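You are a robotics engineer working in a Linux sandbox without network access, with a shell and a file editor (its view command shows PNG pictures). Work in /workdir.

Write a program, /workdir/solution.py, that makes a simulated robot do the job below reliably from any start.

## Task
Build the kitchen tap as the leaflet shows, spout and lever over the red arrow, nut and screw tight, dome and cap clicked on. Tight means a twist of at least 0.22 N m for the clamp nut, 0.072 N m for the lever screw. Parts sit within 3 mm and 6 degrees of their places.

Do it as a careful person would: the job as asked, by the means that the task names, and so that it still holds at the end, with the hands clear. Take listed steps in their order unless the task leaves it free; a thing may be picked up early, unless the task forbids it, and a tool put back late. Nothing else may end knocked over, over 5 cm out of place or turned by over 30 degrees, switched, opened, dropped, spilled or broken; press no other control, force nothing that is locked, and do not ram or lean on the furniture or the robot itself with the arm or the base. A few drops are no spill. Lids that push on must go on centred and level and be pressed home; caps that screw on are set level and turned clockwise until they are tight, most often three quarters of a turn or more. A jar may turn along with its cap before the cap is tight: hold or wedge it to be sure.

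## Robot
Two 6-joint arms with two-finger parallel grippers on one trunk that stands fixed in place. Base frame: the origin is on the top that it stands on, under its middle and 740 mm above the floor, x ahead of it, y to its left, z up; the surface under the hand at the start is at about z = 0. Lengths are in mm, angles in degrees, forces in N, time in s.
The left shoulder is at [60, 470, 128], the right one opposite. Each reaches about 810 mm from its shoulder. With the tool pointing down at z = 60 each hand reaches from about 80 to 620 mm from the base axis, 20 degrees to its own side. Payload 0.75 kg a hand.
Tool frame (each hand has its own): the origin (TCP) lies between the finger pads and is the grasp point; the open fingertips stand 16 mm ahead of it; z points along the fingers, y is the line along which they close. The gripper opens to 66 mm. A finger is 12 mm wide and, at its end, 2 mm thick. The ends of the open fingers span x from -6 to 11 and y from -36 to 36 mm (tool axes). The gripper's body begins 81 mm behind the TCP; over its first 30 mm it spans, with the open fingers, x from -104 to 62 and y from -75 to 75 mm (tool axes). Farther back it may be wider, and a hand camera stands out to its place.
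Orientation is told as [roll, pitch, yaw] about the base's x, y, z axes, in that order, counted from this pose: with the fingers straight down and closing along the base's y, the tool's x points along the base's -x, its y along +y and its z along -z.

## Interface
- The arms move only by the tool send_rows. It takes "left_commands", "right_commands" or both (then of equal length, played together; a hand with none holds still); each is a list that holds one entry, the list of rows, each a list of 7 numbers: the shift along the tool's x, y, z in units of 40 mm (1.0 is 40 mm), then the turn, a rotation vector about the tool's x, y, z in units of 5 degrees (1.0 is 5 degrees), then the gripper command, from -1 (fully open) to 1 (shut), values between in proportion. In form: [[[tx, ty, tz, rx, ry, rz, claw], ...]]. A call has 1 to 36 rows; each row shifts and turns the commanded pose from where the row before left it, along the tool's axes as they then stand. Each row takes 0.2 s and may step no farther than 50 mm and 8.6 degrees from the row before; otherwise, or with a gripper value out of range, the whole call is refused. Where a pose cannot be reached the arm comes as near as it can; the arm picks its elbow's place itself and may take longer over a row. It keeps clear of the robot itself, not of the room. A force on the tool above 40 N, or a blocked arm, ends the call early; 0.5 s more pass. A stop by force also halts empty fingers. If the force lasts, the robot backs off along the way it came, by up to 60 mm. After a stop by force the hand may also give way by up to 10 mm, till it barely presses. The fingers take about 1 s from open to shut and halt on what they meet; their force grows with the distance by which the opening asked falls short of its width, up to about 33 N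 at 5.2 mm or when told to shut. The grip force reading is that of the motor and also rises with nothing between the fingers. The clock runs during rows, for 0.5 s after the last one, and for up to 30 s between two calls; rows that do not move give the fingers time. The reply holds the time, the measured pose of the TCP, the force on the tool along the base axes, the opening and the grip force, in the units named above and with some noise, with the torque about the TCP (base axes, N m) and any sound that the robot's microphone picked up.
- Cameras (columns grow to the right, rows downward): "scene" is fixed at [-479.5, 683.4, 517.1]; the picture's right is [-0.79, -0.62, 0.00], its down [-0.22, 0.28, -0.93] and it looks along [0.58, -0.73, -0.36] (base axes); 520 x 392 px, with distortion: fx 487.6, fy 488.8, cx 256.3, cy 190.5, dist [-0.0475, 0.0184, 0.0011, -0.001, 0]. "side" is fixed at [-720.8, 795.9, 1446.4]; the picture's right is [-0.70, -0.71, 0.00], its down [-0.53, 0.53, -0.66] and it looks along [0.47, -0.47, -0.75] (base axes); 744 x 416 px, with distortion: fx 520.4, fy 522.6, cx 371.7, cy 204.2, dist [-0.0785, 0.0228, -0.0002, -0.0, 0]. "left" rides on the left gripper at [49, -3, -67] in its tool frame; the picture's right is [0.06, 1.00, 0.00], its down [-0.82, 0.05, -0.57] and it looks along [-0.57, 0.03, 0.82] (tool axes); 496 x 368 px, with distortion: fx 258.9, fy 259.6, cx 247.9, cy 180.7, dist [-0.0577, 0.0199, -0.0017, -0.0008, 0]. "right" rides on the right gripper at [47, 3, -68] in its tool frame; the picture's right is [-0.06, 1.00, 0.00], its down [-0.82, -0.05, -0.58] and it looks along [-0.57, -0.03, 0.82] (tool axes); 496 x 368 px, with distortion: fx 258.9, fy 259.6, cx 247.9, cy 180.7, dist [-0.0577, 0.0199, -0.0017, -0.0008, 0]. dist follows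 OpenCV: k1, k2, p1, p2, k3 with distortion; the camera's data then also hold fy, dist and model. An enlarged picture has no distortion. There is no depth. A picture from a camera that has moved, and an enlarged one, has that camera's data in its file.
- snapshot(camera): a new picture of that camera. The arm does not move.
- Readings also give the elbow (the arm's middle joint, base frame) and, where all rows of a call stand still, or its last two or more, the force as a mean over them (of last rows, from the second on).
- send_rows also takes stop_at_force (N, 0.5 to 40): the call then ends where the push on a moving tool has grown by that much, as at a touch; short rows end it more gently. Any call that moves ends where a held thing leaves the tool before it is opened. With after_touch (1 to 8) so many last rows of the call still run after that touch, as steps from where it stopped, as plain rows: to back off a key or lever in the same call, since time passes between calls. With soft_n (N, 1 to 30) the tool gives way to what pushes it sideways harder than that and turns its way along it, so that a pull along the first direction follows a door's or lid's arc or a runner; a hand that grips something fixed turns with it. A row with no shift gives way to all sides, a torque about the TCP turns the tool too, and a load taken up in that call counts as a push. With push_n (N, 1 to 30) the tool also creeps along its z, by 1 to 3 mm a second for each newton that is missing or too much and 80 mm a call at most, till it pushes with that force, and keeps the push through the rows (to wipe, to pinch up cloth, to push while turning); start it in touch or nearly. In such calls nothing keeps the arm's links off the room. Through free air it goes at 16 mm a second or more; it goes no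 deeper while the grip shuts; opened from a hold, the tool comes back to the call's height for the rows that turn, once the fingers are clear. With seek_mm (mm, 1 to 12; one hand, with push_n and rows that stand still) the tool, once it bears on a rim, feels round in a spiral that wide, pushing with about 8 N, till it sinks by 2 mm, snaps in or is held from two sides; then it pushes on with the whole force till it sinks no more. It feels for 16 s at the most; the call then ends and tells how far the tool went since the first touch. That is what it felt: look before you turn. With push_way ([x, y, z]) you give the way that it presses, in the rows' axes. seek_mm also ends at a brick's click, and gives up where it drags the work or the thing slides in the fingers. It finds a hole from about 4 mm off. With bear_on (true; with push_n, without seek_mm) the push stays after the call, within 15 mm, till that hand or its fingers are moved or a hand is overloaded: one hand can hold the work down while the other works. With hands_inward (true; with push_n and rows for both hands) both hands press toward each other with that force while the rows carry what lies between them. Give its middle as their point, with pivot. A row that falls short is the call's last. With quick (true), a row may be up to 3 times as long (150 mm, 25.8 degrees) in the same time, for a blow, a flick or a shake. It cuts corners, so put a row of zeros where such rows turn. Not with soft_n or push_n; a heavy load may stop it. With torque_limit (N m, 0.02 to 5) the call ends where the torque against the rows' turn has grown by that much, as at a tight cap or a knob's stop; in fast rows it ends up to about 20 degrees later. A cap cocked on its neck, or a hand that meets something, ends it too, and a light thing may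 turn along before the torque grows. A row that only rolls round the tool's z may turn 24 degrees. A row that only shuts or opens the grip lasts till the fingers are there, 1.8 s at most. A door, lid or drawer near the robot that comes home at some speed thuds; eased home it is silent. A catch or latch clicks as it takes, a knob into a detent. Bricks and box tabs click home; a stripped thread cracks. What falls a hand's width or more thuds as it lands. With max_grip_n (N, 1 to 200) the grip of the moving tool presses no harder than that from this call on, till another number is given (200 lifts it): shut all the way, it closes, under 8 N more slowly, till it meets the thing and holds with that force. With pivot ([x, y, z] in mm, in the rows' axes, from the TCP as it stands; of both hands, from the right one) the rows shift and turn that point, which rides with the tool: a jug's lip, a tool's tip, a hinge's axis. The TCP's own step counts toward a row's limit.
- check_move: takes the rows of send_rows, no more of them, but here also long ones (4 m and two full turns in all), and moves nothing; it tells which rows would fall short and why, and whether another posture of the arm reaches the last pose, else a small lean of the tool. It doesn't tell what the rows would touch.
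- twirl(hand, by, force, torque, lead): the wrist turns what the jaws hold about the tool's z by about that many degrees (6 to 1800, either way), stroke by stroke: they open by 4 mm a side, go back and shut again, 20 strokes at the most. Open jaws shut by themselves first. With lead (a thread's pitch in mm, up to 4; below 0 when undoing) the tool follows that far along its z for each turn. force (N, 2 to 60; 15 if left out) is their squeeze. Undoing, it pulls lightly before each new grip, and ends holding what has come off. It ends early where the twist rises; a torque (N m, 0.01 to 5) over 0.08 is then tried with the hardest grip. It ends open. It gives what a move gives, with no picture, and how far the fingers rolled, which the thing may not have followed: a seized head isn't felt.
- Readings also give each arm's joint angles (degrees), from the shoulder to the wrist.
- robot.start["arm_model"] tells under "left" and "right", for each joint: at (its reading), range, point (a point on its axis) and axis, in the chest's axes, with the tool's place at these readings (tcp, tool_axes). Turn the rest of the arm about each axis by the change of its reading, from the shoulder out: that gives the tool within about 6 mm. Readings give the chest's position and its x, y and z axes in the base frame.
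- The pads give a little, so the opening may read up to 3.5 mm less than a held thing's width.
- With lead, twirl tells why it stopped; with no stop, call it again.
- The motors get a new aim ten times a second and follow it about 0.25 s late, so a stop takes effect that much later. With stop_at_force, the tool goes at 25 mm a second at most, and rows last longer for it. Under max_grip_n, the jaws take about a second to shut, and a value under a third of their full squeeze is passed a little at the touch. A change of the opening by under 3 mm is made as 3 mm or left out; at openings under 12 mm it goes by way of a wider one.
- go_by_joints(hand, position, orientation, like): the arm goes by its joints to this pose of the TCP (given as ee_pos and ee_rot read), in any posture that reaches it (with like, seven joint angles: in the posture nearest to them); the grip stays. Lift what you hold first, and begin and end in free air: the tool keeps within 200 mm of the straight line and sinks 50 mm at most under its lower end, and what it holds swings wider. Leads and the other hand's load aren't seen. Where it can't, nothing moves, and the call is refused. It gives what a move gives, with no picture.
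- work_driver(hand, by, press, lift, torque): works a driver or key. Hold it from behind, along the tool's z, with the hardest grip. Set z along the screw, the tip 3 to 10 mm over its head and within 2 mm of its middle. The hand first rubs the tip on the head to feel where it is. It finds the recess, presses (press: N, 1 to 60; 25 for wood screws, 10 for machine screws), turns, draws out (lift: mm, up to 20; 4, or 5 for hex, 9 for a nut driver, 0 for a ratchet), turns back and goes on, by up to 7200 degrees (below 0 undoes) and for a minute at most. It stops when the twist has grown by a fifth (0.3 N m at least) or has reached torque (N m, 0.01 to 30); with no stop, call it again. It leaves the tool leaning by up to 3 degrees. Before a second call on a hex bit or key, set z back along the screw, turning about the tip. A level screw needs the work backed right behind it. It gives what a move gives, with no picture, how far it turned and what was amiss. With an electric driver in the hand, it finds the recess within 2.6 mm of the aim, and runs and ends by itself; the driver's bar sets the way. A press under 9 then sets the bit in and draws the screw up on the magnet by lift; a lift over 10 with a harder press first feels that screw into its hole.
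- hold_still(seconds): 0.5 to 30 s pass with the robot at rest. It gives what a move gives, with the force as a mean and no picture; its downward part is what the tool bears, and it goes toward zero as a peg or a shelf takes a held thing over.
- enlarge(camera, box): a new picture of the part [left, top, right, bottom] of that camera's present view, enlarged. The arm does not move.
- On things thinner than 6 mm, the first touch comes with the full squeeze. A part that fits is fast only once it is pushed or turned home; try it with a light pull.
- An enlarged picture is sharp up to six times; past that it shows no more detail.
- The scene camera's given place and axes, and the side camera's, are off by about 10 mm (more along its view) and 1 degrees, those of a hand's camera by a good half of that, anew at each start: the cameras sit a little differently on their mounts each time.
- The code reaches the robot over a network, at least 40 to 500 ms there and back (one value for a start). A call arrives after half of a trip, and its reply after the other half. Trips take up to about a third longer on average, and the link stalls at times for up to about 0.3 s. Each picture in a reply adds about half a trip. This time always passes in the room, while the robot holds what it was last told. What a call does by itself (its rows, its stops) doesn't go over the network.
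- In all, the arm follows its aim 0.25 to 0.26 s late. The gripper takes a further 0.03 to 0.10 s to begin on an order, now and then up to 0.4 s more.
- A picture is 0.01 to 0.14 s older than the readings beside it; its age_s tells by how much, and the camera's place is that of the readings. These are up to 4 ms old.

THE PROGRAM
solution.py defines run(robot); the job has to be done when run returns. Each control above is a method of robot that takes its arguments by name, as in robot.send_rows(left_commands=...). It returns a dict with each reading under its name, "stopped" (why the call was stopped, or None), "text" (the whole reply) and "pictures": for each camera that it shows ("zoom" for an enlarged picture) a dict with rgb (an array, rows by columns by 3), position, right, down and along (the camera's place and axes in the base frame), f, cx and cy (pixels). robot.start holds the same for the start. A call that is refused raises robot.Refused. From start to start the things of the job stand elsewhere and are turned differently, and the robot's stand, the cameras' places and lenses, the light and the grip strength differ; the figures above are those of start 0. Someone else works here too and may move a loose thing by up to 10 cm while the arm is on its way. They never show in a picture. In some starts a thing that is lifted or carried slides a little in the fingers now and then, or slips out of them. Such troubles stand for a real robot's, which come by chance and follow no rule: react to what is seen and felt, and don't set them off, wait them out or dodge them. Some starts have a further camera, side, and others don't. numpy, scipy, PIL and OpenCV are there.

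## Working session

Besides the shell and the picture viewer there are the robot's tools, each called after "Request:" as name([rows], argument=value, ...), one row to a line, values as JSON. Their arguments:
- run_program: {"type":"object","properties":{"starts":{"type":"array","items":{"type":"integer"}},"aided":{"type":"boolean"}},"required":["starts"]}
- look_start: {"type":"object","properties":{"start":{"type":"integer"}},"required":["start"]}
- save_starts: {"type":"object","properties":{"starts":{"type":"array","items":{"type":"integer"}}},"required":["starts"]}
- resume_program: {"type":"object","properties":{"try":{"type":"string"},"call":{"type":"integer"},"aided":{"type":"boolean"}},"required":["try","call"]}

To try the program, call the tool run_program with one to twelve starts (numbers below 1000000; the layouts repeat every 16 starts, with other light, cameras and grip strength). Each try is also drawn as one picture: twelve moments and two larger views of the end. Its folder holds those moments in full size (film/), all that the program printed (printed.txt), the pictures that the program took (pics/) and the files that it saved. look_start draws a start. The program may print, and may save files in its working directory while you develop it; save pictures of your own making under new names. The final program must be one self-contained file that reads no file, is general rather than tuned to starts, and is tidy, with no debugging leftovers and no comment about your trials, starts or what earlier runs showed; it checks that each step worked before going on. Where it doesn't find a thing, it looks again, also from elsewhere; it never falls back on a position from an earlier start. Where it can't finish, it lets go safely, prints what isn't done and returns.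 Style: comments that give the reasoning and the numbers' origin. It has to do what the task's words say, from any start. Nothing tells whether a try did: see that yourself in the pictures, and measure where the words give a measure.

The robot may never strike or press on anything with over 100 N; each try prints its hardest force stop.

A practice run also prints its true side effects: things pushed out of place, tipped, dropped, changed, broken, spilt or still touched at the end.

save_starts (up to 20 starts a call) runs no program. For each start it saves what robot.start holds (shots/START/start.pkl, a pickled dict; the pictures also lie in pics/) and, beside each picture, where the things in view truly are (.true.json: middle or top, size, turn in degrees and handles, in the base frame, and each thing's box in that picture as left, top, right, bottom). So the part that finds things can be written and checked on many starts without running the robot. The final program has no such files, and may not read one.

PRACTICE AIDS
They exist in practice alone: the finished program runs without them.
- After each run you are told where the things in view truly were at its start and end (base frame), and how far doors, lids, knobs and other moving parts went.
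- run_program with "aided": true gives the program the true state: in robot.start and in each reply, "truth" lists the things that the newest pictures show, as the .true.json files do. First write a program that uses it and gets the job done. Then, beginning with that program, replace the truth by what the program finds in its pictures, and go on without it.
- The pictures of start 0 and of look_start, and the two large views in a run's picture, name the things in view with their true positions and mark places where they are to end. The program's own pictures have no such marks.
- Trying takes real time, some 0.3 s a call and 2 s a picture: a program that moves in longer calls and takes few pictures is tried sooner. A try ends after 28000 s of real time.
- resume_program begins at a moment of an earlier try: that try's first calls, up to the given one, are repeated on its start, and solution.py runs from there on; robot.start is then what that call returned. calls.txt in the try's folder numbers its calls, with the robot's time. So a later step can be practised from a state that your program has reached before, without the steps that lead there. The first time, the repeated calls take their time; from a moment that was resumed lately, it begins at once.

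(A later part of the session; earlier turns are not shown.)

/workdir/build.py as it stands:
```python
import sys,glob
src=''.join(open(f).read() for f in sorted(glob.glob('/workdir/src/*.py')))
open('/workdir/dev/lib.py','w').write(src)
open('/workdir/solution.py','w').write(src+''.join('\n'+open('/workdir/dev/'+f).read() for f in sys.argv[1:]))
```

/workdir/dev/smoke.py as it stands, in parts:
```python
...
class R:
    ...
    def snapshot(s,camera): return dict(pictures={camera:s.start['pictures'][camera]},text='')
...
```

```bash
cd /workdir; cat > solution.py <<'E'
def run(robot):
    r=robot.snapshot(camera='left')
    print(robot.start['clock'],robot.start.get('left_ee_pos'),[(x['centre'],x.get('tilt')) for x in r.get('truth',[]) if x['name']=='slip ring'])
    r=robot.snapshot(camera='scene')
    print([(x['centre'],x.get('tilt')) for x in r.get('truth',[]) if x['name']=='slip ring'])
E
cat src/60_room.py src/70_cell.py
```

```text
# ---------------------------------------------------------------- keeping clear of things

@functools.lru_cache(None)
def hand_balls(opening):
    """The hand as balls (x, y, z, radius); those far from the tips are padded, since they stray more."""
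    balls = [(55, 0, -75, 18), (35, 0, -80, 14), (-50, 0, -125, 22), (-100, 12, -127, 36), (-100, -12, -127, 36)]
    balls += [(0, y, -97, 24) for y in range(-60, 61, 20)] + [(0, 0, z, 42) for z in (-125, -160, -200)]
    for back in (1, 4, 8, 13, 19, 27, 37, 49, 62, 76):
        (far, inner, z), _, (near, outer, _), _ = finger_section(opening, back)
        near, half = near + 0.13 * back, (outer - inner) / 2
        for x in np.linspace(far + half, near - half, 4):
            balls += [(x, side * (inner + half), z, half + 0.07 * back) for side in (1, -1)]
    return np.array(balls, float)


def arm_balls(arm, q, opening, load=None):
    """Centres and radii of balls round the forearm, the hand and the points that it carries."""
    links = arm.chain.links(q + arm.zeros)
    elbow, wrist = (apply(arm.base @ links[k], arm.chain.points[k]) for k in (2, 4))
    balls = hand_balls(round(opening))
    if load is not None:
        balls = np.vstack([balls, np.c_[load, np.ones(len(load))]])
    centres = apply(arm.base @ links[-1] @ arm.chain.tool, balls[:, :3])
    return np.vstack([centres, np.linspace(elbow, wrist, 10)]), np.r_[balls[:, 3], np.full(10, 38)]


def load_of(part, held):
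    return None if part is None else apply(held, part.skin[::max(1, len(part.skin) // 150)])


class Room:
    """Everything that an arm must not touch, as a cloud of points over the bench."""

    def __init__(self, cloud):
        self.tree = cKDTree(cloud)

    def distance(self, points, limit=80):
        return np.minimum(self.tree.query(points, distance_upper_bound=limit)[0], limit)

    def gap(self, arm, q, opening, load=None, bench=True):
        centres, radii = arm_balls(arm, q, opening, load)
        free = self.distance(centres) - radii
        above = (centres[:, 2] - radii)[bench | (radii > 6)]  # fingertips have to come down to the bench
        return min(free.min(), above.min())

    def gap_along(self, arm, path, load):
        gaps = []
        for a, b in zip(path, path[1:]):
            count = 2 + int(np.abs(b - a) @ [10, 10, 8, 4, 4, 2] / 25)  # mm that the hand moves per degree
            gaps += [self.gap(arm, q, arm.width, load) for q in np.linspace(a, b, count)]
        return min(gaps)

    def route(self, arm, end):
        """Up, across and down, at the lowest height that leaves room for the arm's 20 mm of play."""
        load, routes = load_of(arm.part, arm.held), []
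        for height in (0, 110, 160, 210, 250, 290, 330, 380):
            up, down = raised(arm, arm.q, height), raised(arm, end, height)[::-1]
            gap = min(self.gap_along(arm, [up[-1], down[0]], load),
                      self.gap_along(arm, [arm.q] + up, load) + 22, self.gap_along(arm, down + [end], load) + 22)
            routes.append((gap - height / 100, up[1:] + down))
            if gap > 22:
                return routes[-1][1]
        gap, path = max(routes, key=lambda route: route[0])
        if gap < 4:
            raise Trouble(f"the {arm.side} arm has no clear way")
        return path


def raised(arm, q, height, step=40):
    """Joint angles from q up to a height: straight up while that is in reach, then by the shoulder."""
    path = [q]
    while len(path) < 12 and (T := arm.tool_at(path[-1]))[2, 3] < height - 5:
        rise = min(step, height - T[2, 3])
        q = arm.solve(shift(Z * rise) @ T)
        path.append(path[-1] - SHOULDER * rise / 9 if q is None else q)
    return path


def effort(a, b):
    """Roughly the seconds between two postures."""
    return (np.abs(a - b) * [1.6, 1.6, 1.3, 1, 1, 1]).max() / 36


def attitude(yaw, pitch=0.0):
    """Fingers down, turned by yaw; a positive pitch swings them towards the camera's side."""
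    return turn(Z * yaw) @ DOWN @ turn(Y * pitch)


def viewpoints(arm, target, distance, pitch):
    """Postures that have the target in the upper half of the picture, where the fingers never are."""
    sight = apply(arm.mount, distance * unit(np.array([0, -0.2, 1])))
    for yaw in range(0, 360, 15):
        q = arm.solve(shift(target) @ attitude(yaw, pitch) @ shift(-sight), spare=6)
        if q is not None and q[2] > 30 and abs(q[3]) < 80:
            yield q


PLUMB = 24  # the pitch at which such a viewpoint is straight above its target


# ---------------------------------------------------------------- the two arms on their bench

# Spots from above which the hand cameras, between them, see all of the bench that is in reach.
LOOKOUTS = np.array([(x, side * y) for side in (1, -1)
                     for x, y in ((400, 110), (190, 90), (130, 260), (390, 320), (540, 230))])


def grid(xs, ys, zs):
    return np.stack(np.meshgrid(xs, ys, zs, indexing="ij"), -1).reshape(-1, 3).astype(float)


def robot_cloud(arms):
    """The post in the middle, which leans backwards, and the arms' feet."""
    pieces = [Prism(52, 0, 50, ""), Prism(40, 50, 120, ""), Prism(22, 0, 500, "", frame=shift(Z * 100) @ turn(Y * -15))]
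    for arm in arms:
        foot = shift(arm.chain.shoulder * [1, 1, 0])
        pieces += [Prism(radius, 0, height, "", frame=foot) for radius, height in ((108, 8), (68, 85), (55, 170))]
    return np.vstack([piece.skin()[::2] for piece in pieces])


class Cell:
    """What is known of the bench, and how the arms get about on it."""

    def __init__(self, robot):
        self.robot = robot
        self.arms = [Arm(robot, "left"), Arm(robot, "right")]
        self.body = robot_cloud(self.arms)
        # Until the bench has been seen, the hands stay as high as they start, and higher over its far end.
        ys = np.arange(-600, 600, 20)
        self.clutter = np.vstack([grid(np.arange(0, 520, 20), ys, 215), grid(np.arange(520, 800, 20), ys, 270)])
        self.calibration = self.busy = None
        self.places, self.last_seen = {}, {}  # the pose of each part found; where a missing one was
        self.overviews, self.details = [], []

    @property
    def stand(self):
        return self.calibration.stand

    def nearest(self, place):
        return sorted(self.arms, key=lambda arm: np.linalg.norm(arm.chain.shoulder - place))

    def other(self, arm):
        return self.arms[arm is self.arms[0]]

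    def home(self, part):
        return self.stand @ shift(Z * part.seat)

    def room(self, but=None, built=(), at_tap=False, clutter=True):
        """What is in the way, but for one part; with some parts as if built on, or without the tap's column."""
        places = self.places | {part: self.home(part) for part in built}
        skins = [apply(T @ turn(Z * yaw), part.skin) for part, T in places.items() if part is not but
                 for yaw in ((0, -3, 3) if part is SPOUT else (0,))]  # the spout swivels as the work goes on
        cloud = np.vstack([self.body] + [self.clutter] * clutter + skins)
        if self.calibration:  # the slab is sunk a little, so that fingertips can come down on it
            cloud = np.vstack([cloud, apply(self.stand, np.vstack([SLAB.skin() - 3 * Z, BODY.skin()]))])
        if at_tap:
            cloud = cloud[np.linalg.norm(cloud[:, :2] - self.stand[:2, 3], axis=1) > np.where(cloud[:, 2] > 52, 31, 60)]
        return Room(cloud)

    def drive(self, arm, q):
        if arm is not self.busy:  # a stop of one arm also resets the other one's command
            self.busy = arm
            arm.resync()
        arm.follow(self.room().route(arm, q))

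    def park(self, arm):
        """Fold an arm up in front of its own shoulder, out of the other one's way."""
        parked = np.array([8.0, -22, 0, 0, 0, 0]) + [0, 0, 95, 0, 100, 0]
        if np.abs(arm.q - parked)[:3].max() > 8:
            self.drive(arm, parked)

    def travel(self, arm, q):
        if arm.tool_at(q)[1, 3] * np.sign(arm.chain.shoulder[1]) < 380:
            self.park(self.other(arm))
        self.drive(arm, q)

    def clear_viewpoints(self, arm, target, distances, pitches):
        """Viewpoints with room for the arm, in the order of these pitches and distances, then by nearness."""
        room, load = self.room(), load_of(arm.part, arm.held)
        for pitch, distance in itertools.product(pitches, distances):
            for q in sorted(viewpoints(arm, target, distance, pitch), key=lambda q: effort(q, arm.q)):
                if room.gap(arm, q, FULL_OPENING, load) > 25:
                    yield q

    def face(self, target, distances, pitches):
        """Take an arm to where it sees the target. Returns that arm, or None."""
        for arm in self.nearest(target):
            for q in self.clear_viewpoints(arm, target, distances, pitches):
                arm.opening = FULL_OPENING
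                self.travel(arm, q)
                return arm
        return None

    def tour(self, arm, target, distances, pitches, count):
        """Whole pictures of a target, from postures as unlike each other as can be."""
        options = np.array(list(self.clear_viewpoints(arm, target, distances, pitches)))
        chosen = [arm.q]
        for _ in range(min(count, len(options))):
            apart = np.linalg.norm((options[:, None] - chosen) * [3, 2, 1.5, 1, 1.5, 0.6], axis=2).min(1)
            chosen.append(options[apart.argmax()])
        for q in sorted(chosen[1:], key=lambda q: q[5] * -np.sign(arm.q[5])):
            self.travel(arm, q)
            yield arm.picture((0, 0), (1, 1))

    def scan(self, spots):
        """From high over each spot, keep one whole picture, and return four enlarged enough to show a screw."""
        details = []
        for spot in spots:
            if arm := self.face(np.r_[spot, 0], (365, 400), PLUMB + np.array([0, -8, 8, -18, 18])):
                self.overviews.append(arm.picture((0, 0), (1, 1)))
                corners = itertools.product((0.07, 0.47), (0, 0.4))
                details += [arm.picture(corner, np.add(corner, 0.46)) for corner in corners]
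        return details

    def views_of_red(self):
        """Further pictures of each red patch so far, from several sides."""
        for middle in [middle for view in self.overviews for middle in red_patches(view)]:
            yield from self.tour(self.nearest(middle)[0], middle, (330,), (PLUMB, 8), 3)

    def find_stand(self):
        for view in itertools.chain(self.overviews, self.views_of_red()):
            found = spot_stand(view)
            if found is not None:
                self.calibration = Calibration(self.arms, pose(rot(Z * heading(found)), found[:3, 3] * [1, 1, 0]))
                self.calibration.add_stand(view, 30)
                return
        raise Trouble("the stand with the tap body is nowhere in sight")

    def calibrate(self, arm, distances, pitches, count):
        good = 0
        for overview in self.tour(arm, apply(self.stand, Z * 80), distances, pitches, count):
            self.overviews.append(overview)
            view = arm.look(apply(self.stand, np.vstack([SLAB.hull[4:], BODY.hull])), 25 if good < 2 else 8)
            good += self.calibration.add_stand(view, 70 if good < 3 else 20)

    def get_bearings(self):
        self.details = self.scan(LOOKOUTS)
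        self.find_stand()
        for arm in self.arms[::-1]:
            any(self.calibration.add_fingers(view, 36) for view in self.overviews if view.arm is arm)
            for _ in range(4):
                if self.calibration.add_fingers(arm.look(apply(arm.tool, finger_outline(arm.width).points), 4), 8):
                    break
                self.calibrate(arm, (300, 360), (-10, 10, 30), 1)
            self.calibrate(arm, (280, 340, 400), (-15, 0, 15, 30), 6)
```

Request:
resume_program(try="044_start206", call=312, aided=true)

```text
start 206: the program ran to its end; ended at 394 s after 2 calls; force stops 0; side effects: none; picture: runs/046_start206/film.png
truly, at the start (base frame, mm): base ring middle [154.0, 236.0, 5.0], turned -32.0 degrees; tap spout middle [400.0, 182.0, 28.0], turned 83.0 degrees; slip ring middle [215.0, 270.0, 15.0], turned -90.0 degrees; tap cartridge middle [166.0, -90.0, 33.0], turned 78.0 degrees; tap lever middle [317.0, -387.0, 7.0], turned 74.0 degrees; clamp nut middle [360.0, 25.0, 7.0], turned -128.0 degrees; dome cover middle [246.0, -144.0, 12.0], turned -114.0 degrees; lever screw middle [469.0, -14.0, 3.0], turned 173.0 degrees; lever cap middle [402.0, -53.0, 5.0], turned -5.0 degrees; cross screwdriver middle [409.0, -235.0, 106.0], turned 92.0 degrees; leaflet middle [604.0, 62.0, 133.0], turned -93.0 degrees
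truly, at the end (base frame, mm): base ring middle [281.0, 10.0, 55.0], turned -134.0 degrees; tap spout middle [283.0, 94.0, 101.0], turned -92.0 degrees; slip ring middle [223.0, 16.0, 3.0], turned -77.0 degrees; tap cartridge middle [166.0, -90.0, 33.0], turned 78.0 degrees; tap lever middle [317.0, -387.0, 7.0], turned 74.0 degrees; clamp nut middle [360.0, 25.0, 7.0], turned -128.0 degrees; dome cover middle [246.0, -144.0, 12.0], turned -114.0 degrees; lever screw middle [469.0, -14.0, 3.0], turned 173.0 degrees; lever cap middle [402.0, -53.0, 5.0], turned -5.0 degrees; cross screwdriver middle [409.0, -235.0, 106.0], turned 92.0 degrees
393.7 [138.1, 49.3, 37.2] [([223.0, 16.0, 3.0], 0)]
[([223.0, 16.0, 3.0], 0)]
```

```bash
cd /workdir && python3 build.py && md5sum solution.py && cat src/72_bench.py && sed -n 1,145p src/75_survey.py
```

```text
33cb7675d9ae3ecb5acae1c4a230de11  solution.py


# ---------------------------------------------------------------- the bench, from many pictures

BENCH_CORNER, BENCH_SIZE = np.array([-40, -560]), np.array([760, 1120])  # as far as the arms reach
CUBE = np.array([5, 5, 8])  # the grain of the map of obstacles
TALLEST = 216  # the driver in its holder; only the leaflet is higher
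LEAFLET_SIDE, LEAFLET_TOP, LEAFLET_SLOPE = 212, 266, 0.56  # an A3 sheet that leans back by 30 degrees


def tint(view):
    """The ratio of blue to red, which shadows hardly change."""
    r, _, b = np.log(view.smooth() + 3).transpose(2, 0, 1)
    return b - r


def carve(views, cubes, known):
    """For each cube, how many pictures show the bare bench through it, and how many an unknown thing."""
    votes = np.zeros((3, len(cubes)), np.uint8)
    for arm in {view.arm for view in views}:
        own = [view for view in views if view.arm is arm]
        counts, tints = np.histogram(np.concatenate([tint(v)[v.fingers() == 0] for v in own]), np.arange(-1, 1, 0.02))
        bench = tints[ndimage.gaussian_filter1d(counts * 1.0, 3).argmax()]
        for view in own:
            bare = np.abs(tint(view) - bench) < 0.17  # half of the way to grey
            kind = np.where(cv2.erode(cv2.medianBlur(bare.astype(np.uint8), 5), None), 1, 2)
            solids = [apply(inv(view.camera), solid) for solid in known]
            covered = view.mask_of([solid for solid in solids if solid[:, 2].min() > 20])
            kind[(view.fingers() | cv2.dilate(covered, None, iterations=4)) > 0] = 0
            for first in range(0, len(cubes), 50000):  # in batches, to save memory
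                at = np.round(view.project(cubes[first:first + 50000])).astype(int)
                seen = np.flatnonzero(view.shows(at))
                votes[kind[at[seen, 1], at[seen, 0]], first + seen] += 1
    return votes[1:]


def find_leaflet(floor, bare, covered):
    """The middle of the leaflet's foot, with x to its back: a line with bare bench before and beside it."""
    patch = grid(*[np.arange(-55, 56) * CUBE[0]] * 2, 0).reshape(111, 111, 3)
    options = []
    for yaw in range(0, 360, 2):
        behind, along, _ = np.moveaxis(patch @ rot(Z * yaw), -1, 0)
        under, round_it = ((np.abs(along) < LEAFLET_SIDE + more) & (behind > -more) & (behind < 40) for more in (0, 30))
        round_it &= ~under
        votes = cv2.filter2D(covered * 1.0 - bare, -1, under / under.sum() - round_it / round_it.sum(),
                             borderType=cv2.BORDER_CONSTANT) * (floor @ compass(yaw) > 0)  # it faces the robot
        options.append((votes.max(), yaw, shift(floor.reshape(-1, 3)[votes.argmax()]) @ turn(Z * yaw)))
    score, _, foot = max(options)
    return foot if score > 1.2 else None  # a perfect match has 2


def map_clutter(views, known, body):
    """Points on all that stands on the bench besides the known solids and the robot, and where parts can lie."""
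    axes = [np.arange(low, high, step) for low, high, step in
            zip(np.r_[BENCH_CORNER, 0], np.r_[BENCH_CORNER + BENCH_SIZE, TALLEST + 1], CUBE)]
    cubes = grid(*axes).reshape(*map(len, axes), 3)
    through, stopped = carve(views, cubes.reshape(-1, 3), known).reshape(2, *cubes.shape[:3])
    filled, floor = through <= stopped / 8, cubes[:, :, 0]  # one picture in nine may err; what none shows is filled
    bare = ~filled[..., 0]
    top = cv2.fillConvexPoly(np.zeros(bare.shape, np.uint8), cv2.convexHull(np.argwhere(bare)[:, ::-1]), 1) > 0
    wall = grid(floor[top, 0].max(), axes[1][::4], np.arange(0, 700, 20))  # may stand right behind the bench
    top = ndimage.binary_erosion(top, iterations=3) & (Room(body * [1, 1, 0]).distance(floor) > 20)
    leaflet, face = find_leaflet(floor, bare, ~bare & (stopped[..., 0] > 0)), np.zeros((0, 3))
    if leaflet is not None:
        face = grid(0, np.linspace(-LEAFLET_SIDE, LEAFLET_SIDE, 54), np.linspace(0, LEAFLET_TOP, 36))
        face = apply(leaflet, face + X * face[:, 2:] * LEAFLET_SLOPE)
        behind, along, _ = np.moveaxis(apply(inv(leaflet), floor), -1, 0)
        top &= (behind < -8) | (np.abs(along) > LEAFLET_SIDE + 10 + np.where(bare, 0, behind / 2))
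    filled[..., 0] &= top & ndimage.binary_closing(~bare & (stopped[..., 0] > 0), iterations=3)  # also under a part
    for level in range(1, filled.shape[2]):  # nothing floats, or juts out past its own foot
        filled[..., level] &= filled[..., 0] & ndimage.binary_dilation(filled[..., level - 1])
    # Paint marks are flat, but carve no better than low blocks. Both are sunk a little, so that they
    # keep parts from being put there, yet not fingers from coming down. What is under 20 mm wide counts so.
    solid = filled & ndimage.binary_opening(filled[..., 0], np.ones((5, 5)))[..., None]
    return np.vstack([wall, face, cubes[solid & ~ndimage.binary_erosion(solid)], floor[filled[..., 0]] - 3 * Z]), top


def edge_field(image, seen):
    """Each pixel's edge as a vector at twice its angle, so that light on dark adds to dark on light."""
    dy, dx = (cv2.Sobel(image, -1, *d) / 8 for d in ((1, 0), (0, 1)))
    xx, xy, yy = (np.einsum("ijk,ijk->ij", a, b) for a, b in ((dx, dx), (dx, dy), (dy, dy)))
    strongest = cv2.dilate(xx + yy, None) + 25 * max(0.5, np.median((xx + yy)[seen]))
    return np.dstack([xx - yy, 2 * xy]) / strongest[..., None]


def specks(image, seen):
    """How far each pixel is unlike its surroundings, and how far darker, which paint and scratches never are."""
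    around = cv2.medianBlur(image.astype(np.uint8), 27) + 0.5
    off = (image - around) / (around.mean(-1, keepdims=True) + 2)
    return np.dstack([3 * np.linalg.norm(off, axis=-1), -6 * off.mean(-1)]).clip(0, 1)


def laid_over(views, measure, height):
    """The mean of a measure over pictures warped as if from straight above, a pixel to the mm.

    They agree only on what lies at the height for which they are warped.
    """
    total = np.zeros((*BENCH_SIZE, 3), np.float32)
    for view in views:
        corners = view.on_level(grid((0, 1), (0, 1), 0)[:, :2] * view.size, height)[:, :2] - BENCH_CORNER
        low, high = (c.clip(0, BENCH_SIZE - 1).astype(int) for c in (corners.min(0), corners.max(0)))
        lens = np.c_[X * view.f, Y * view.f, np.r_[view.centre, 1]]
        warp = lens @ inv(view.camera)[:3] @ shift(np.r_[BENCH_CORNER + low, height])[:, [1, 0, 3]]
        flat, seen = (cv2.warpPerspective(image, warp, (high + 1 - low)[::-1], flags=cv2.WARP_INVERSE_MAP | cv2.INTER_LINEAR)
                      for image in (view.smooth(), 255 - 255 * view.fingers()))
        seen = cv2.erode(seen, None) == 255
        if seen.any():
            total[low[0]:high[0] + 1, low[1]:high[1] + 1] += np.dstack([measure(flat, seen), seen]) * seen[..., None]
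    return cv2.split(total[..., :2] / (total[..., 2:] + 0.2))


def likelihood(views, part, rest):
    """For each place on the bench, how much it looks as if the part lay there so."""
    def weighed(field, *kernels):
        return [cv2.filter2D(layer, -1, kernel) for layer, kernel in zip(field, kernels)]

    (x, y), votes = np.mgrid[-32:33, -32:33], 0
    if part is SCREW:  # a speck of 19 by 7 mm with some shadow, on plain ground
        field = laid_over(views, specks, rest[2, 3])
        for c, s, _ in compass(np.arange(0, 180, 20)):
            off = np.hypot((np.abs(x * c + y * s) - 6).clip(0), y * c - x * s)
            core, wider, ground = (m / m.sum() for m in (off < 3.5, off < 5.5, np.abs(off - 8.5) < 2.5))
            unlike, darker = weighed(field, core - 1.5 * ground, wider - ground)
            votes = np.maximum(votes, np.minimum(unlike, 0.4) + 2 * np.minimum(darker, 0.15))
        return votes
    rims = [(np.linalg.norm(piece.rim[0], axis=1).mean(), apply(rest, Z * piece.high)[2])
            for piece in part.pieces if "top" in piece.edges and len(piece.corners) >= 12]
    for radius, height in rims:
        ring, twice = np.exp(-0.5 * (np.hypot(x, y) - radius) ** 2), 2 * np.arctan2(y, x)
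        votes += sum(weighed(laid_over(views, edge_field, height), ring * np.cos(twice), ring * np.sin(twice)))
    return votes / sum(2 * np.pi * radius for radius, _ in rims)


def likely_places(views, part, levels):
    """Scores and places where the part may lie. True places mostly score over 0.65."""
    for level, rest in itertools.product(levels, part.rests):
        votes = likelihood(views, part, shift(Z * level) @ rest)
        for at in np.argwhere((votes > 0.4) & (votes == cv2.dilate(votes, np.ones((21, 21))))):
            yield votes[tuple(at)], np.r_[BENCH_CORNER + at, level]


def changed_places(views, known, room):
    """Scores and places where the bench was bare, but no longer is."""
    floor = grid(*[np.arange(low, low + size, 5) for low, size in zip(BENCH_CORNER, BENCH_SIZE)], 12)
    through, stopped = carve(views, floor, known)
    votes = cv2.GaussianBlur(((stopped > through) & (room.distance(floor) > 18)).reshape(BENCH_SIZE // 5) * 0.65, (0, 0), 2)
    for at in np.flatnonzero((votes > 0.18) & (votes == cv2.dilate(votes, np.ones((7, 7))))):  # the cap gives 0.25
        yield votes.flat[at], floor[at] * [1, 1, 0]


# ---------------------------------------------------------------- finding the parts

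LYING = [0.7, 0.7, 10, 10, 10, 1.5]  # how far a part on the bench may be from a guess: degrees, then mm
LEANING = [5, 5, 10, 10, 10, 3]


def same_way(part, T, like):
    """Of the poses in which the part looks the same as in T, the one turned most like the other."""
    angle = swing(T[:3, 2], T[:3, 0], like[:3, 0])
    return T @ turn(Z * (angle - (wrap(angle, part.period) if part.period else 0)))


def over(place, part, T):
    """A pose shifted level till the part's mark is over a place."""
    return shift((place - apply(T, part.mark)) * [1, 1, 0]) @ T


def fit_screw(view, guesses, reach):
    """A lying screw's edges mirror the bench, but its thread and facets stand out as a patch of fine detail."""
    view = view.reduced(guesses[0][:3, 3], SCREW.detail)
    overlay = Overlay(view, view.camera, SCREW.outline, view.fingers())
    span, shown = int(reach / SCREW.detail), 1 - overlay.hidden
    detail = cv2.GaussianBlur(((overlay.image - cv2.GaussianBlur(overlay.image, (0, 0), 1.2)) ** 2).sum(-1), (0, 0), 1)
    detail = np.pad(detail / (detail + 36 * max(0.1, np.median(detail))), span)
    likeness, best = 0, guesses[0]
    for T in guesses:
        drawn = view.mask_of([apply(overlay.to_camera @ T, solid) for solid in SCREW.solids])
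        apart = cv2.distanceTransform(1 - drawn, cv2.DIST_L2, 3)
        core, ground = (apart < 1.5) * shown, (np.abs(apart - 6) < 4) * shown
        if core.sum() > 400:  # a third of it
            x, y, w, h = cv2.boundingRect(core | ground)
            pattern = (core / core.sum() - ground / ground.sum())[y:y + h, x:x + w].astype(np.float32)
            votes = cv2.matchTemplate(detail[y:y + h + 2 * span, x:x + w + 2 * span], pattern, cv2.TM_CCORR)
            _, score, _, at = cv2.minMaxLoc(votes)
            if score > likeness:
                mark = apply(T, SCREW.mark)
                likeness, best = score, over(view.on_level(view.project(mark) + at - span, mark[2]), SCREW, T)
    fit = refine([overlay], best, best, [0.7, 0.7, 4, 0.5, 0.5, 0.5], (3, 2, 1.5))
    return fit._replace(share=min(1.4 * likeness, fit.share + 0.2))  # scaled to match the other parts' shares


def stripes(view, poses):
    """How plainly the spout's tube shows at each pose: its back mirrors the ceiling, its flanks the bench."""
    light, scores = np.where(view.fingers(SPOUT), np.nan, np.log(view.smooth()[..., 0] + 3)), []
    for T in poses:
        tube = T @ SPOUT.pieces[1].frame
        spine = apply(tube, grid(0, 0, np.arange(50, 170, 4)))
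        sight = unit(view.camera[:3, 3] - spine)
        back, aside = spine + 10 * unit(sight + Z), unit(np.cross(tube[:3, 2], sight))
        at = view.project(back[:, None] + aside[:, None] * np.arange(-11.5, 12)[:, None]).astype(np.float32)
        left, near, far, right = cv2.remap(light, at, None, cv2.INTER_LINEAR, borderValue=np.nan).reshape(-1, 4, 6).mean(2).T
        contrast = np.tanh(2 * (near - left)) + np.tanh(2 * (far - right))
        scores.append(np.nansum(contrast) / 2 / len(spine))
    return np.array(scores)


def swung(part, T, yaws):
    """The pose turned by each of these angles about the upright through the part's mark."""
    return [over(apply(T, part.mark), part, turn(Z * yaw) @ T) for yaw in yaws]


def aimed(view, T, reach):
    """The spout's pose, turned onto the stripe of its tube; the outline alone may settle on a highlight."""
    poses = swung(SPOUT, T, np.arange(-reach, reach + 0.1, 0.5))
    scores = stripes(view, poses)
    return poses[scores.argmax()] if scores.max() > 0.3 else None


def right_way_round(view, T):
    """The cap's pose, turned over if need be: one face has a bore, and seen edge on, the other one bulges."""
    def bench_over_top(P):
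        crown, wall = (view.mask_of([apply(inv(view.camera) @ P, piece.hull)]) for piece in (CROWN, CAP.pieces[0]))
        return tint(view)[crown > wall].sum() / ((crown > wall).sum() + 1)

    towards = unit(apply(inv(T), view.camera[:3, 3]))[2]
    open_side, shut_side = [T, T @ lying(8.5, 180)][::1 if towards < 0 else -1]
    if abs(towards) < 0.25:
        return min(open_side, shut_side, key=bench_over_top)
    return open_side if fit_part(view, BORE, [open_side], 1.5, np.ones(6)).share > 0.5 else shut_side


def with_heading(view, part, T):
    """The pose, if the picture also shows which way the part points, or else None."""
    if part is CAP:
        return right_way_round(view, T)
    if part.toppled(T):
        return T
    if part is SPOUT:
        return aimed(view, T, 15)
    if part is CARTRIDGE:
        poses = [T @ turn(Z * yaw) for yaw in range(0, 360, 90)]  # the stem is square
        keys = [view.mask_of([apply(inv(view.camera) @ P, part.solids[-1])]) for P in poses]
        redness = np.array([(key * (np.log(view.smooth() + 3) @ RED)).sum() / (key.sum() + 1) for key in keys])
        return poses[redness.argmax()] if redness.max() > max(0, np.sort(redness)[-2]) + 0.2 else None
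    if part is LEVER:
        counts = [fit_part(view, part, [T @ turn(Z * yaw)], 1, LYING).count for yaw in (0, 120, 240)]
        return T if counts[0] > max(counts[1:]) + 18 else None
    return T


def fit_lying(view, part, guesses):
    if part is SCREW:
        return fit_screw(view, guesses, 10)
    reach, spread = (0.8 * part.span, LEANING) if part.toppled(guesses[0]) else (10, LYING)
    if part is SPOUT and spread is LYING:
        guesses = [guesses[k] for k in np.argsort(-stripes(view, guesses))[:6]]
    fit = fit_part(view, part, guesses, reach, LYING)
    return max([fit] + [fit_part(view, part, [shift(Z * rise) @ fit.pose], 5, spread) for rise in (-3, 3)], key=worth)


def fit_leaning(view, part, T):
    """The pose of a part that lies about as in T, but has one side up on something."""
    level = T[2, 3] - part.span * lean(T) / 115  # a part that tips on its rim rises by its radius times the angle
    tilts = [shift(Z * (level + part.span * angle / 115)) @ turn(compass(way) * angle)
             for angle in (8, 16) for way in range(0, 360, 30)]
    guesses = [over(apply(T, part.mark), part, tilt @ turn(Z * heading(T))) for tilt in tilts]
    fit = max((fit_part(view, part, guesses[k::3], 15, LEANING) for k in range(3)), key=worth)
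    return fit_part(view, part, [fit.pose @ turn(Z * yaw) for yaw in (0, -5, 5, -10, 10)], 3, LEANING)


def best_of(view, fits):
    """The part whose fit is best, and that fit. Parts are taken to lean only if none fits well as it is."""
    if max(fit.share for _, fit in fits) < 0.7:
        leaning = [(part, fit_leaning(view, part, fit.pose)) for part, fit in fits if lean(fit.pose) < 45]
        fits = fits + [(part, fit) for part, fit in leaning if fit.share > 0.7]
    return max(fits, key=lambda item: item[1].share * (item[1].count > 20))


def identify(view, place, parts, lost=None):
    """Which of these parts lies at a place, and how, or None. The rings are much alike, so the best match counts."""
    def fit_as(part, rests):
        long = part in (SPOUT, LEVER) or 45 < lean(rests[0]) < 135
        yaws = range(0, 360, 5) if long else range(0, part.period or 1, 10)
        poses = [over(place, part, shift(place) @ rest) for rest in rests]
        return fit_lying(view, part, [guess for T in poses for guess in swung(part, T, yaws)])

    ways = {part: [part.rests] + [[fall] for fall in part.falls if part is lost] for part in parts}
    part, fit = best_of(view, [(part, max((fit_as(part, rests) for rests in ways[part]), key=worth)) for part in parts])
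    return (part, fit.pose) if fit.share > 0.62 and fit.count > 20 else None


def extent(part):
    """How far round its mark a picture has to reach to tell what the part is and how it is turned."""
```

```bash
cd /workdir
mkdir -p dev/src_v2 && cp src/*.py dev/src_v2/ && sed -n 1,75p src/40_vision.py && sed -n 105,225p src/40_vision.py && sed -n 1,45p src/46_parts.py && sed -n 1,12p src/45_shapes.py
```

```text
# ---------------------------------------------------------------- fitting outlines to pictures

# An edge is told by a step in one mix of red, green and blue, which is higher inside the thing.
# Chrome takes any colour, so there a step of any kind counts.
ANY = np.zeros(3)
RED = np.array([1.0, -1.0, 0.0])
YELLOW = np.array([0.5, 0.5, -1.0])
PALE = np.array([0.7, 0.3, 0.0])
DARK = np.array([0.0, -0.4, -0.6])
BLUE = np.array([-1.0, -0.3, 0.8])
DIRECTIONS = 12  # edge directions told apart in coarse searches


class View:
    """One undistorted picture of a hand camera, with the joint angles at which it was taken."""

    def __init__(self, arm, picture):
        self.arm, self.q, self.width = arm, arm.joints_of(picture), arm.width
        self.part, self.held = arm.part, arm.held
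        self.rgb = np.ascontiguousarray(picture["rgb"])
        self.f, self.centre = picture["f"], np.array([picture["cx"], picture["cy"]])
        self.size = np.array(self.rgb.shape[1::-1])

    @property
    def camera(self):
        """Worked out anew each time, so that old pictures gain from a later calibration."""
        return self.arm.tool_at(self.q) @ self.arm.mount

    def pixels(self, in_camera):
        return self.centre + self.f * in_camera[..., :2] / np.maximum(in_camera[..., 2:], 1.0)

    def project(self, points):
        return self.pixels(apply(inv(self.camera), points))

    def rays(self, pixels):
        flat = (np.asarray(pixels, float) - self.centre) / self.f
        return unit(np.concatenate([flat, np.ones_like(flat[..., :1])], -1) @ self.camera[:3, :3].T)

    def on_level(self, pixels, height):
        eye, rays = self.camera[:3, 3], self.rays(pixels)
        return eye + rays * (height - eye[2]) / np.minimum(rays[..., 2:], -1e-3)

    def shows(self, pixels, border=3):
        return ((pixels > border) & (pixels < self.size - 1 - border)).all(-1)

    def reduced(self, point, scale):
        """The same view shrunk, if need be, till a pixel is so many mm at that point."""
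        factor = np.linalg.norm(point - self.camera[:3, 3]) / (self.f * scale)
        if factor > 0.9:
            return self
        small = copy.copy(self)
        small.rgb = cv2.resize(self.rgb, None, fx=factor, fy=factor, interpolation=cv2.INTER_AREA)
        small.f, small.centre = self.f * factor, (self.centre + 0.5) * factor - 0.5
        small.size = np.array(small.rgb.shape[1::-1])
        return small

    def smooth(self):
        return cv2.GaussianBlur(self.rgb.astype(np.float32), (0, 0), 0.8)

    def mask_of(self, solids):
        """The pixels covered by convex solids, each given by points in the camera's frame."""
        mask = np.zeros(self.rgb.shape[:2], np.uint8)
        for solid in solids:
            corners = np.clip(self.pixels(solid), -5000, 5000)
            cv2.fillConvexPoly(mask, cv2.convexHull(np.round(corners).astype(np.int32)), 1)
        return mask

    def fingers(self, sought=None):
        """The pixels hidden by the fingers, and by what they hold unless that is the part sought."""
        solids = finger_solids(self.width)
        if self.part and self.part is not sought:
            solids += [apply(self.held, solid) for solid in self.part.solids]
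        mask = self.mask_of([apply(inv(self.arm.mount), solid) for solid in solids])
        self.rows = self.rows[which]
        return self

    @property
    def points(self):
        return self.rows[:, 0]


class Overlay:
    """An outline laid over one picture."""

    def __init__(self, view, camera, outline, hidden):
        self.view, self.to_camera, self.outline, self.hidden = view, inv(camera), outline, hidden
        self.image = view.smooth()
        self.slopes = np.stack([cv2.Sobel(self.image, cv2.CV_32F, *d, ksize=3) / 8 for d in ((1, 0), (0, 1))])
        # Most of any picture is plain, so the median slope is the camera's grain.
        self.grain = max(0.8, float(np.median(np.linalg.norm(self.slopes[0, ::3, ::3], axis=-1))))

    def lay(self, T):
        """Model points in sight, their pixels, outward normals in the picture and colour mixes."""
        relative = self.to_camera @ T
        points, along, outward, mix = self.outline(inv(relative)[:3, 3]).rows.transpose(1, 0, 2)
        at, ahead, outside = (self.view.pixels(apply(relative, points + 0.1 * d)) for d in (0, along, outward))
        normals = unit(ahead - at)[:, ::-1] * [1, -1]
        normals *= np.where(((outside - at) * normals).sum(1, keepdims=True) < 0, -1, 1)
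        seen = self.view.shows(at)
        columns, rows = np.round(at[seen]).astype(int).T
        seen[seen] = self.hidden[rows, columns] == 0
        return points[seen], at[seen], normals[seen], mix[seen]

    def edge_maps(self):
        """For each direction, how clearly (0 to 1) each pixel lies on an edge of that direction."""
        return edge_maps(self.slopes, self.grain) * (self.hidden == 0)

    def slide(self, T, reach):
        """The best place for the outline within reach (mm) across the line of sight, and its score."""
        points, at, normals, _ = self.lay(T)
        if len(at) < 12:
            return T, -np.inf
        scale = apply(self.to_camera @ T, points.mean(0))[2] / self.view.f
        span = int(min(reach / scale, 150)) + 1
        votes = np.zeros((2 * span + 1, 2 * span + 1), np.float32)
        for corner, direction in zip(np.round(at).astype(int) - span, direction_of(normals)):
            (left, top), (right, bottom) = np.maximum(corner, 0), np.minimum(corner + 2 * span + 1, self.view.size)
            votes[top - corner[1]:bottom - corner[1], left - corner[0]:right - corner[0]] += \
                self.edge_maps[direction, top:bottom, left:right]
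        _, score, _, best = cv2.minMaxLoc(votes)
        return shift((np.array(best) - span) * scale @ self.to_camera[:2, :3]) @ T, score - len(at) / 4

    def match(self, T, reach):
        """For each model point, the likeliest edge within reach (pixels) along its normal."""
        points, at, normals, mix = self.lay(T)
        if not len(at):
            return points, at, normals, np.zeros(0)
        steps = np.arange(-reach - 3.5, reach + 3.6, 0.5)
        lines, aside = at[:, None] + normals[:, None] * steps[:, None], normals[:, None, ::-1] * [1.4, -1.4]
        colours = np.mean([cv2.remap(self.image, (lines + k * aside).astype(np.float32), None, cv2.INTER_LINEAR,
                                     borderMode=cv2.BORDER_REPLICATE) for k in (-1, 0, 1)], 0)  # evens out a thread
        fall = colours[:, :-2] - colours[:, 2:]
        rise = np.where(mix.any(1)[:, None], 1.5 * np.einsum("nsc,nc->ns", fall, mix), np.linalg.norm(fall, axis=2))
        before, here, after, steps = rise[:, 4:-6], rise[:, 5:-5], rise[:, 6:-4], steps[6:-6]
        sharp = here - np.minimum(rise[:, :-10], rise[:, 10:]).clip(0)  # a shadow's slope goes on to both sides
        clarity = np.where((here >= before) & (here > after) & (sharp > 2.5 * self.grain) & (sharp > 0.3 * here),
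                           sharp / (np.abs(sharp) + 8 * self.grain), 0)
        pick = np.arange(len(at)), (clarity * np.exp(-0.5 * (steps / reach) ** 2)).argmax(1)
        between = 0.25 * (before[pick] - after[pick]) / np.minimum(before[pick] - 2 * here[pick] + after[pick], -1e-6)
        offsets = steps[pick[1]] + np.clip(between, -0.5, 0.5)
        return points, at + normals * offsets[:, None], normals, clarity[pick]


def direction_of(normals):
    return np.round(np.arctan2(normals[..., 1], normals[..., 0]) / np.pi * DIRECTIONS).astype(int) % DIRECTIONS


def edge_maps(slopes, grain):
    xx, xy, yy = ((slopes[i] * slopes[j]).sum(-1) for i, j in ((0, 0), (0, 1), (1, 1)))
    energy = xx + yy + 1e-6
    # Dividing by the strongest slope nearby keeps a glaring edge as thin as a faint one.
    clarity = np.sqrt(energy / (cv2.dilate(energy, np.ones((5, 5), np.uint8)) + (5 * grain) ** 2))
    maps = []
    for c, s, _ in compass(np.arange(DIRECTIONS) * 180 / DIRECTIONS).tolist():
        maps.append(clarity * ((c * c * xx + 2 * c * s * xy + s * s * yy) / energy) ** 4)
    return np.array(maps)


Fit = collections.namedtuple("Fit", "pose share count information")


def refine(overlays, T, expected, spread, reaches=(4, 3, 2, 1.5)):
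    """Move a pose until its outline lies on the pictures' edges.

    spread tells how far (degrees about, mm along the bench's axes) it may be from the expected one.
    The result's share is the part of the outline in sight that found an edge.
    """
    def varied(six):
        return pose(rot(six[:3]) @ expected[:3, :3], expected[:3, 3] + six[3:])

    def misses(moved):
        return np.concatenate([((o.view.pixels(apply(o.to_camera @ moved, points)) - found) * normals).sum(1)
                               for o, (points, found, normals, _) in zip(overlays, matches)])

    x, prior = np.r_[rotvec(T @ inv(expected)), (T - expected)[:3, 3]], np.diag(1 / np.square(spread))
    for reach in reaches:
        matches = [overlay.match(varied(x), reach) for overlay in overlays]
        clarity = np.concatenate([match[3] for match in matches])
        if len(clarity) < 12:
            return Fit(T, 0.0, 0, np.zeros((6, 6)))
        for _ in range(3):
            miss, slope = jacobian(lambda six: misses(varied(six)), x)
            weights = clarity / (1 + (miss / (0.3 * reach)) ** 2)
            x = x - np.linalg.solve(slope.T * weights @ slope + prior, slope.T @ (weights * miss) + prior @ x)
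    T = varied(x)
    miss, slope = jacobian(lambda six: misses(T @ from_six(six)), np.zeros(6))
    hits = (np.abs(miss) < 1.0) & (clarity > 0)
    return Fit(T, hits.mean(), int(hits.sum()), slope[hits].T @ slope[hits])


# ---------------------------------------------------------------- the parts

class Prism:
    """A piece of a part, upright in its own frame: round (a radius) or flat-sided (corners).

    edges names those that show well. A chrome wall mirrors the bench, so its foot does not.
    """

    def __init__(self, section, low, high, edges, mix=ANY, hole=False, frame=np.eye(4)):
        self.low, self.high, self.edges, self.mix, self.hole, self.frame = low, high, edges, mix, hole, frame
        self.radius = section if np.isscalar(section) else None
        self.corners = compass(np.arange(0, 360, 15)) * section if self.radius else section
        sides = np.roll(self.corners, -1, 0) - self.corners
        self.normals = unit(np.cross(sides, Z))
        if self.radius:
            angles = np.linspace(0, 360, 20 + 4 * int(section / 3), endpoint=False)
            self.rim = compass(angles) * section, compass(angles + 90), compass(angles)
        else:
            counts = np.clip(np.linalg.norm(sides, axis=1) / 3, 4, 40).astype(int)
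            which, part = np.array([(k, (i + 0.5) / n) for k, n in enumerate(counts) for i in range(n)]).T
            which = which.astype(int)
            self.rim = self.corners[which] + sides[which] * part[:, None], unit(sides)[which], self.normals[which]

    @property
    def hull(self):
        return apply(self.frame, np.vstack([self.corners + Z * self.low, self.corners + Z * self.high]))

    def skin(self):
        """Points all over its wall and top."""
        heights = np.linspace(self.low, self.high, 2 + int((self.high - self.low) / 4))
        return apply(self.frame, np.vstack([self.rim[0] + Z * height for height in heights]
                                           + [self.rim[0] * share + Z * self.high for share in np.arange(0, 1, 0.125)]))

    def holds(self, points):
        """Which points are inside; a margin of 0.15 mm keeps an edge from hiding itself."""
        local, margin = apply(inv(self.frame), points), -0.15 if self.hole else 0.15
        inside = (local[:, 2] > self.low + margin) & (local[:, 2] < self.high - margin)
        if self.radius:
            inside &= local[:, 0] ** 2 + local[:, 1] ** 2 < (self.radius - margin) ** 2
        else:
            inside[inside] = (local[inside] @ self.normals.T < (self.corners * self.normals).sum(1) - margin).all(1)
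        return inside



# ---------------------------------------------------------------- the stand and the hand

# The stand's frame lies on the bench under the tap body, with x along the red arrow.
SLAB_TOP, SLAB_BACK, SLAB_FRONT, SLAB_SIDE, SLAB_BEVEL = 50.0, -74.5, 75.5, 55.0, 2.5
BODY_RADIUS, BODY_TOP = 20.5, 124.0
ARROW = np.c_[[67.1, 50.9, 50.9, 37.5, 37.5, 50.9, 50.9], [0, 16, 5.3, 5.3, -5.3, -5.3, -16], [SLAB_TOP] * 7]


def stand_outline(eye):
    outline = Outline()
```

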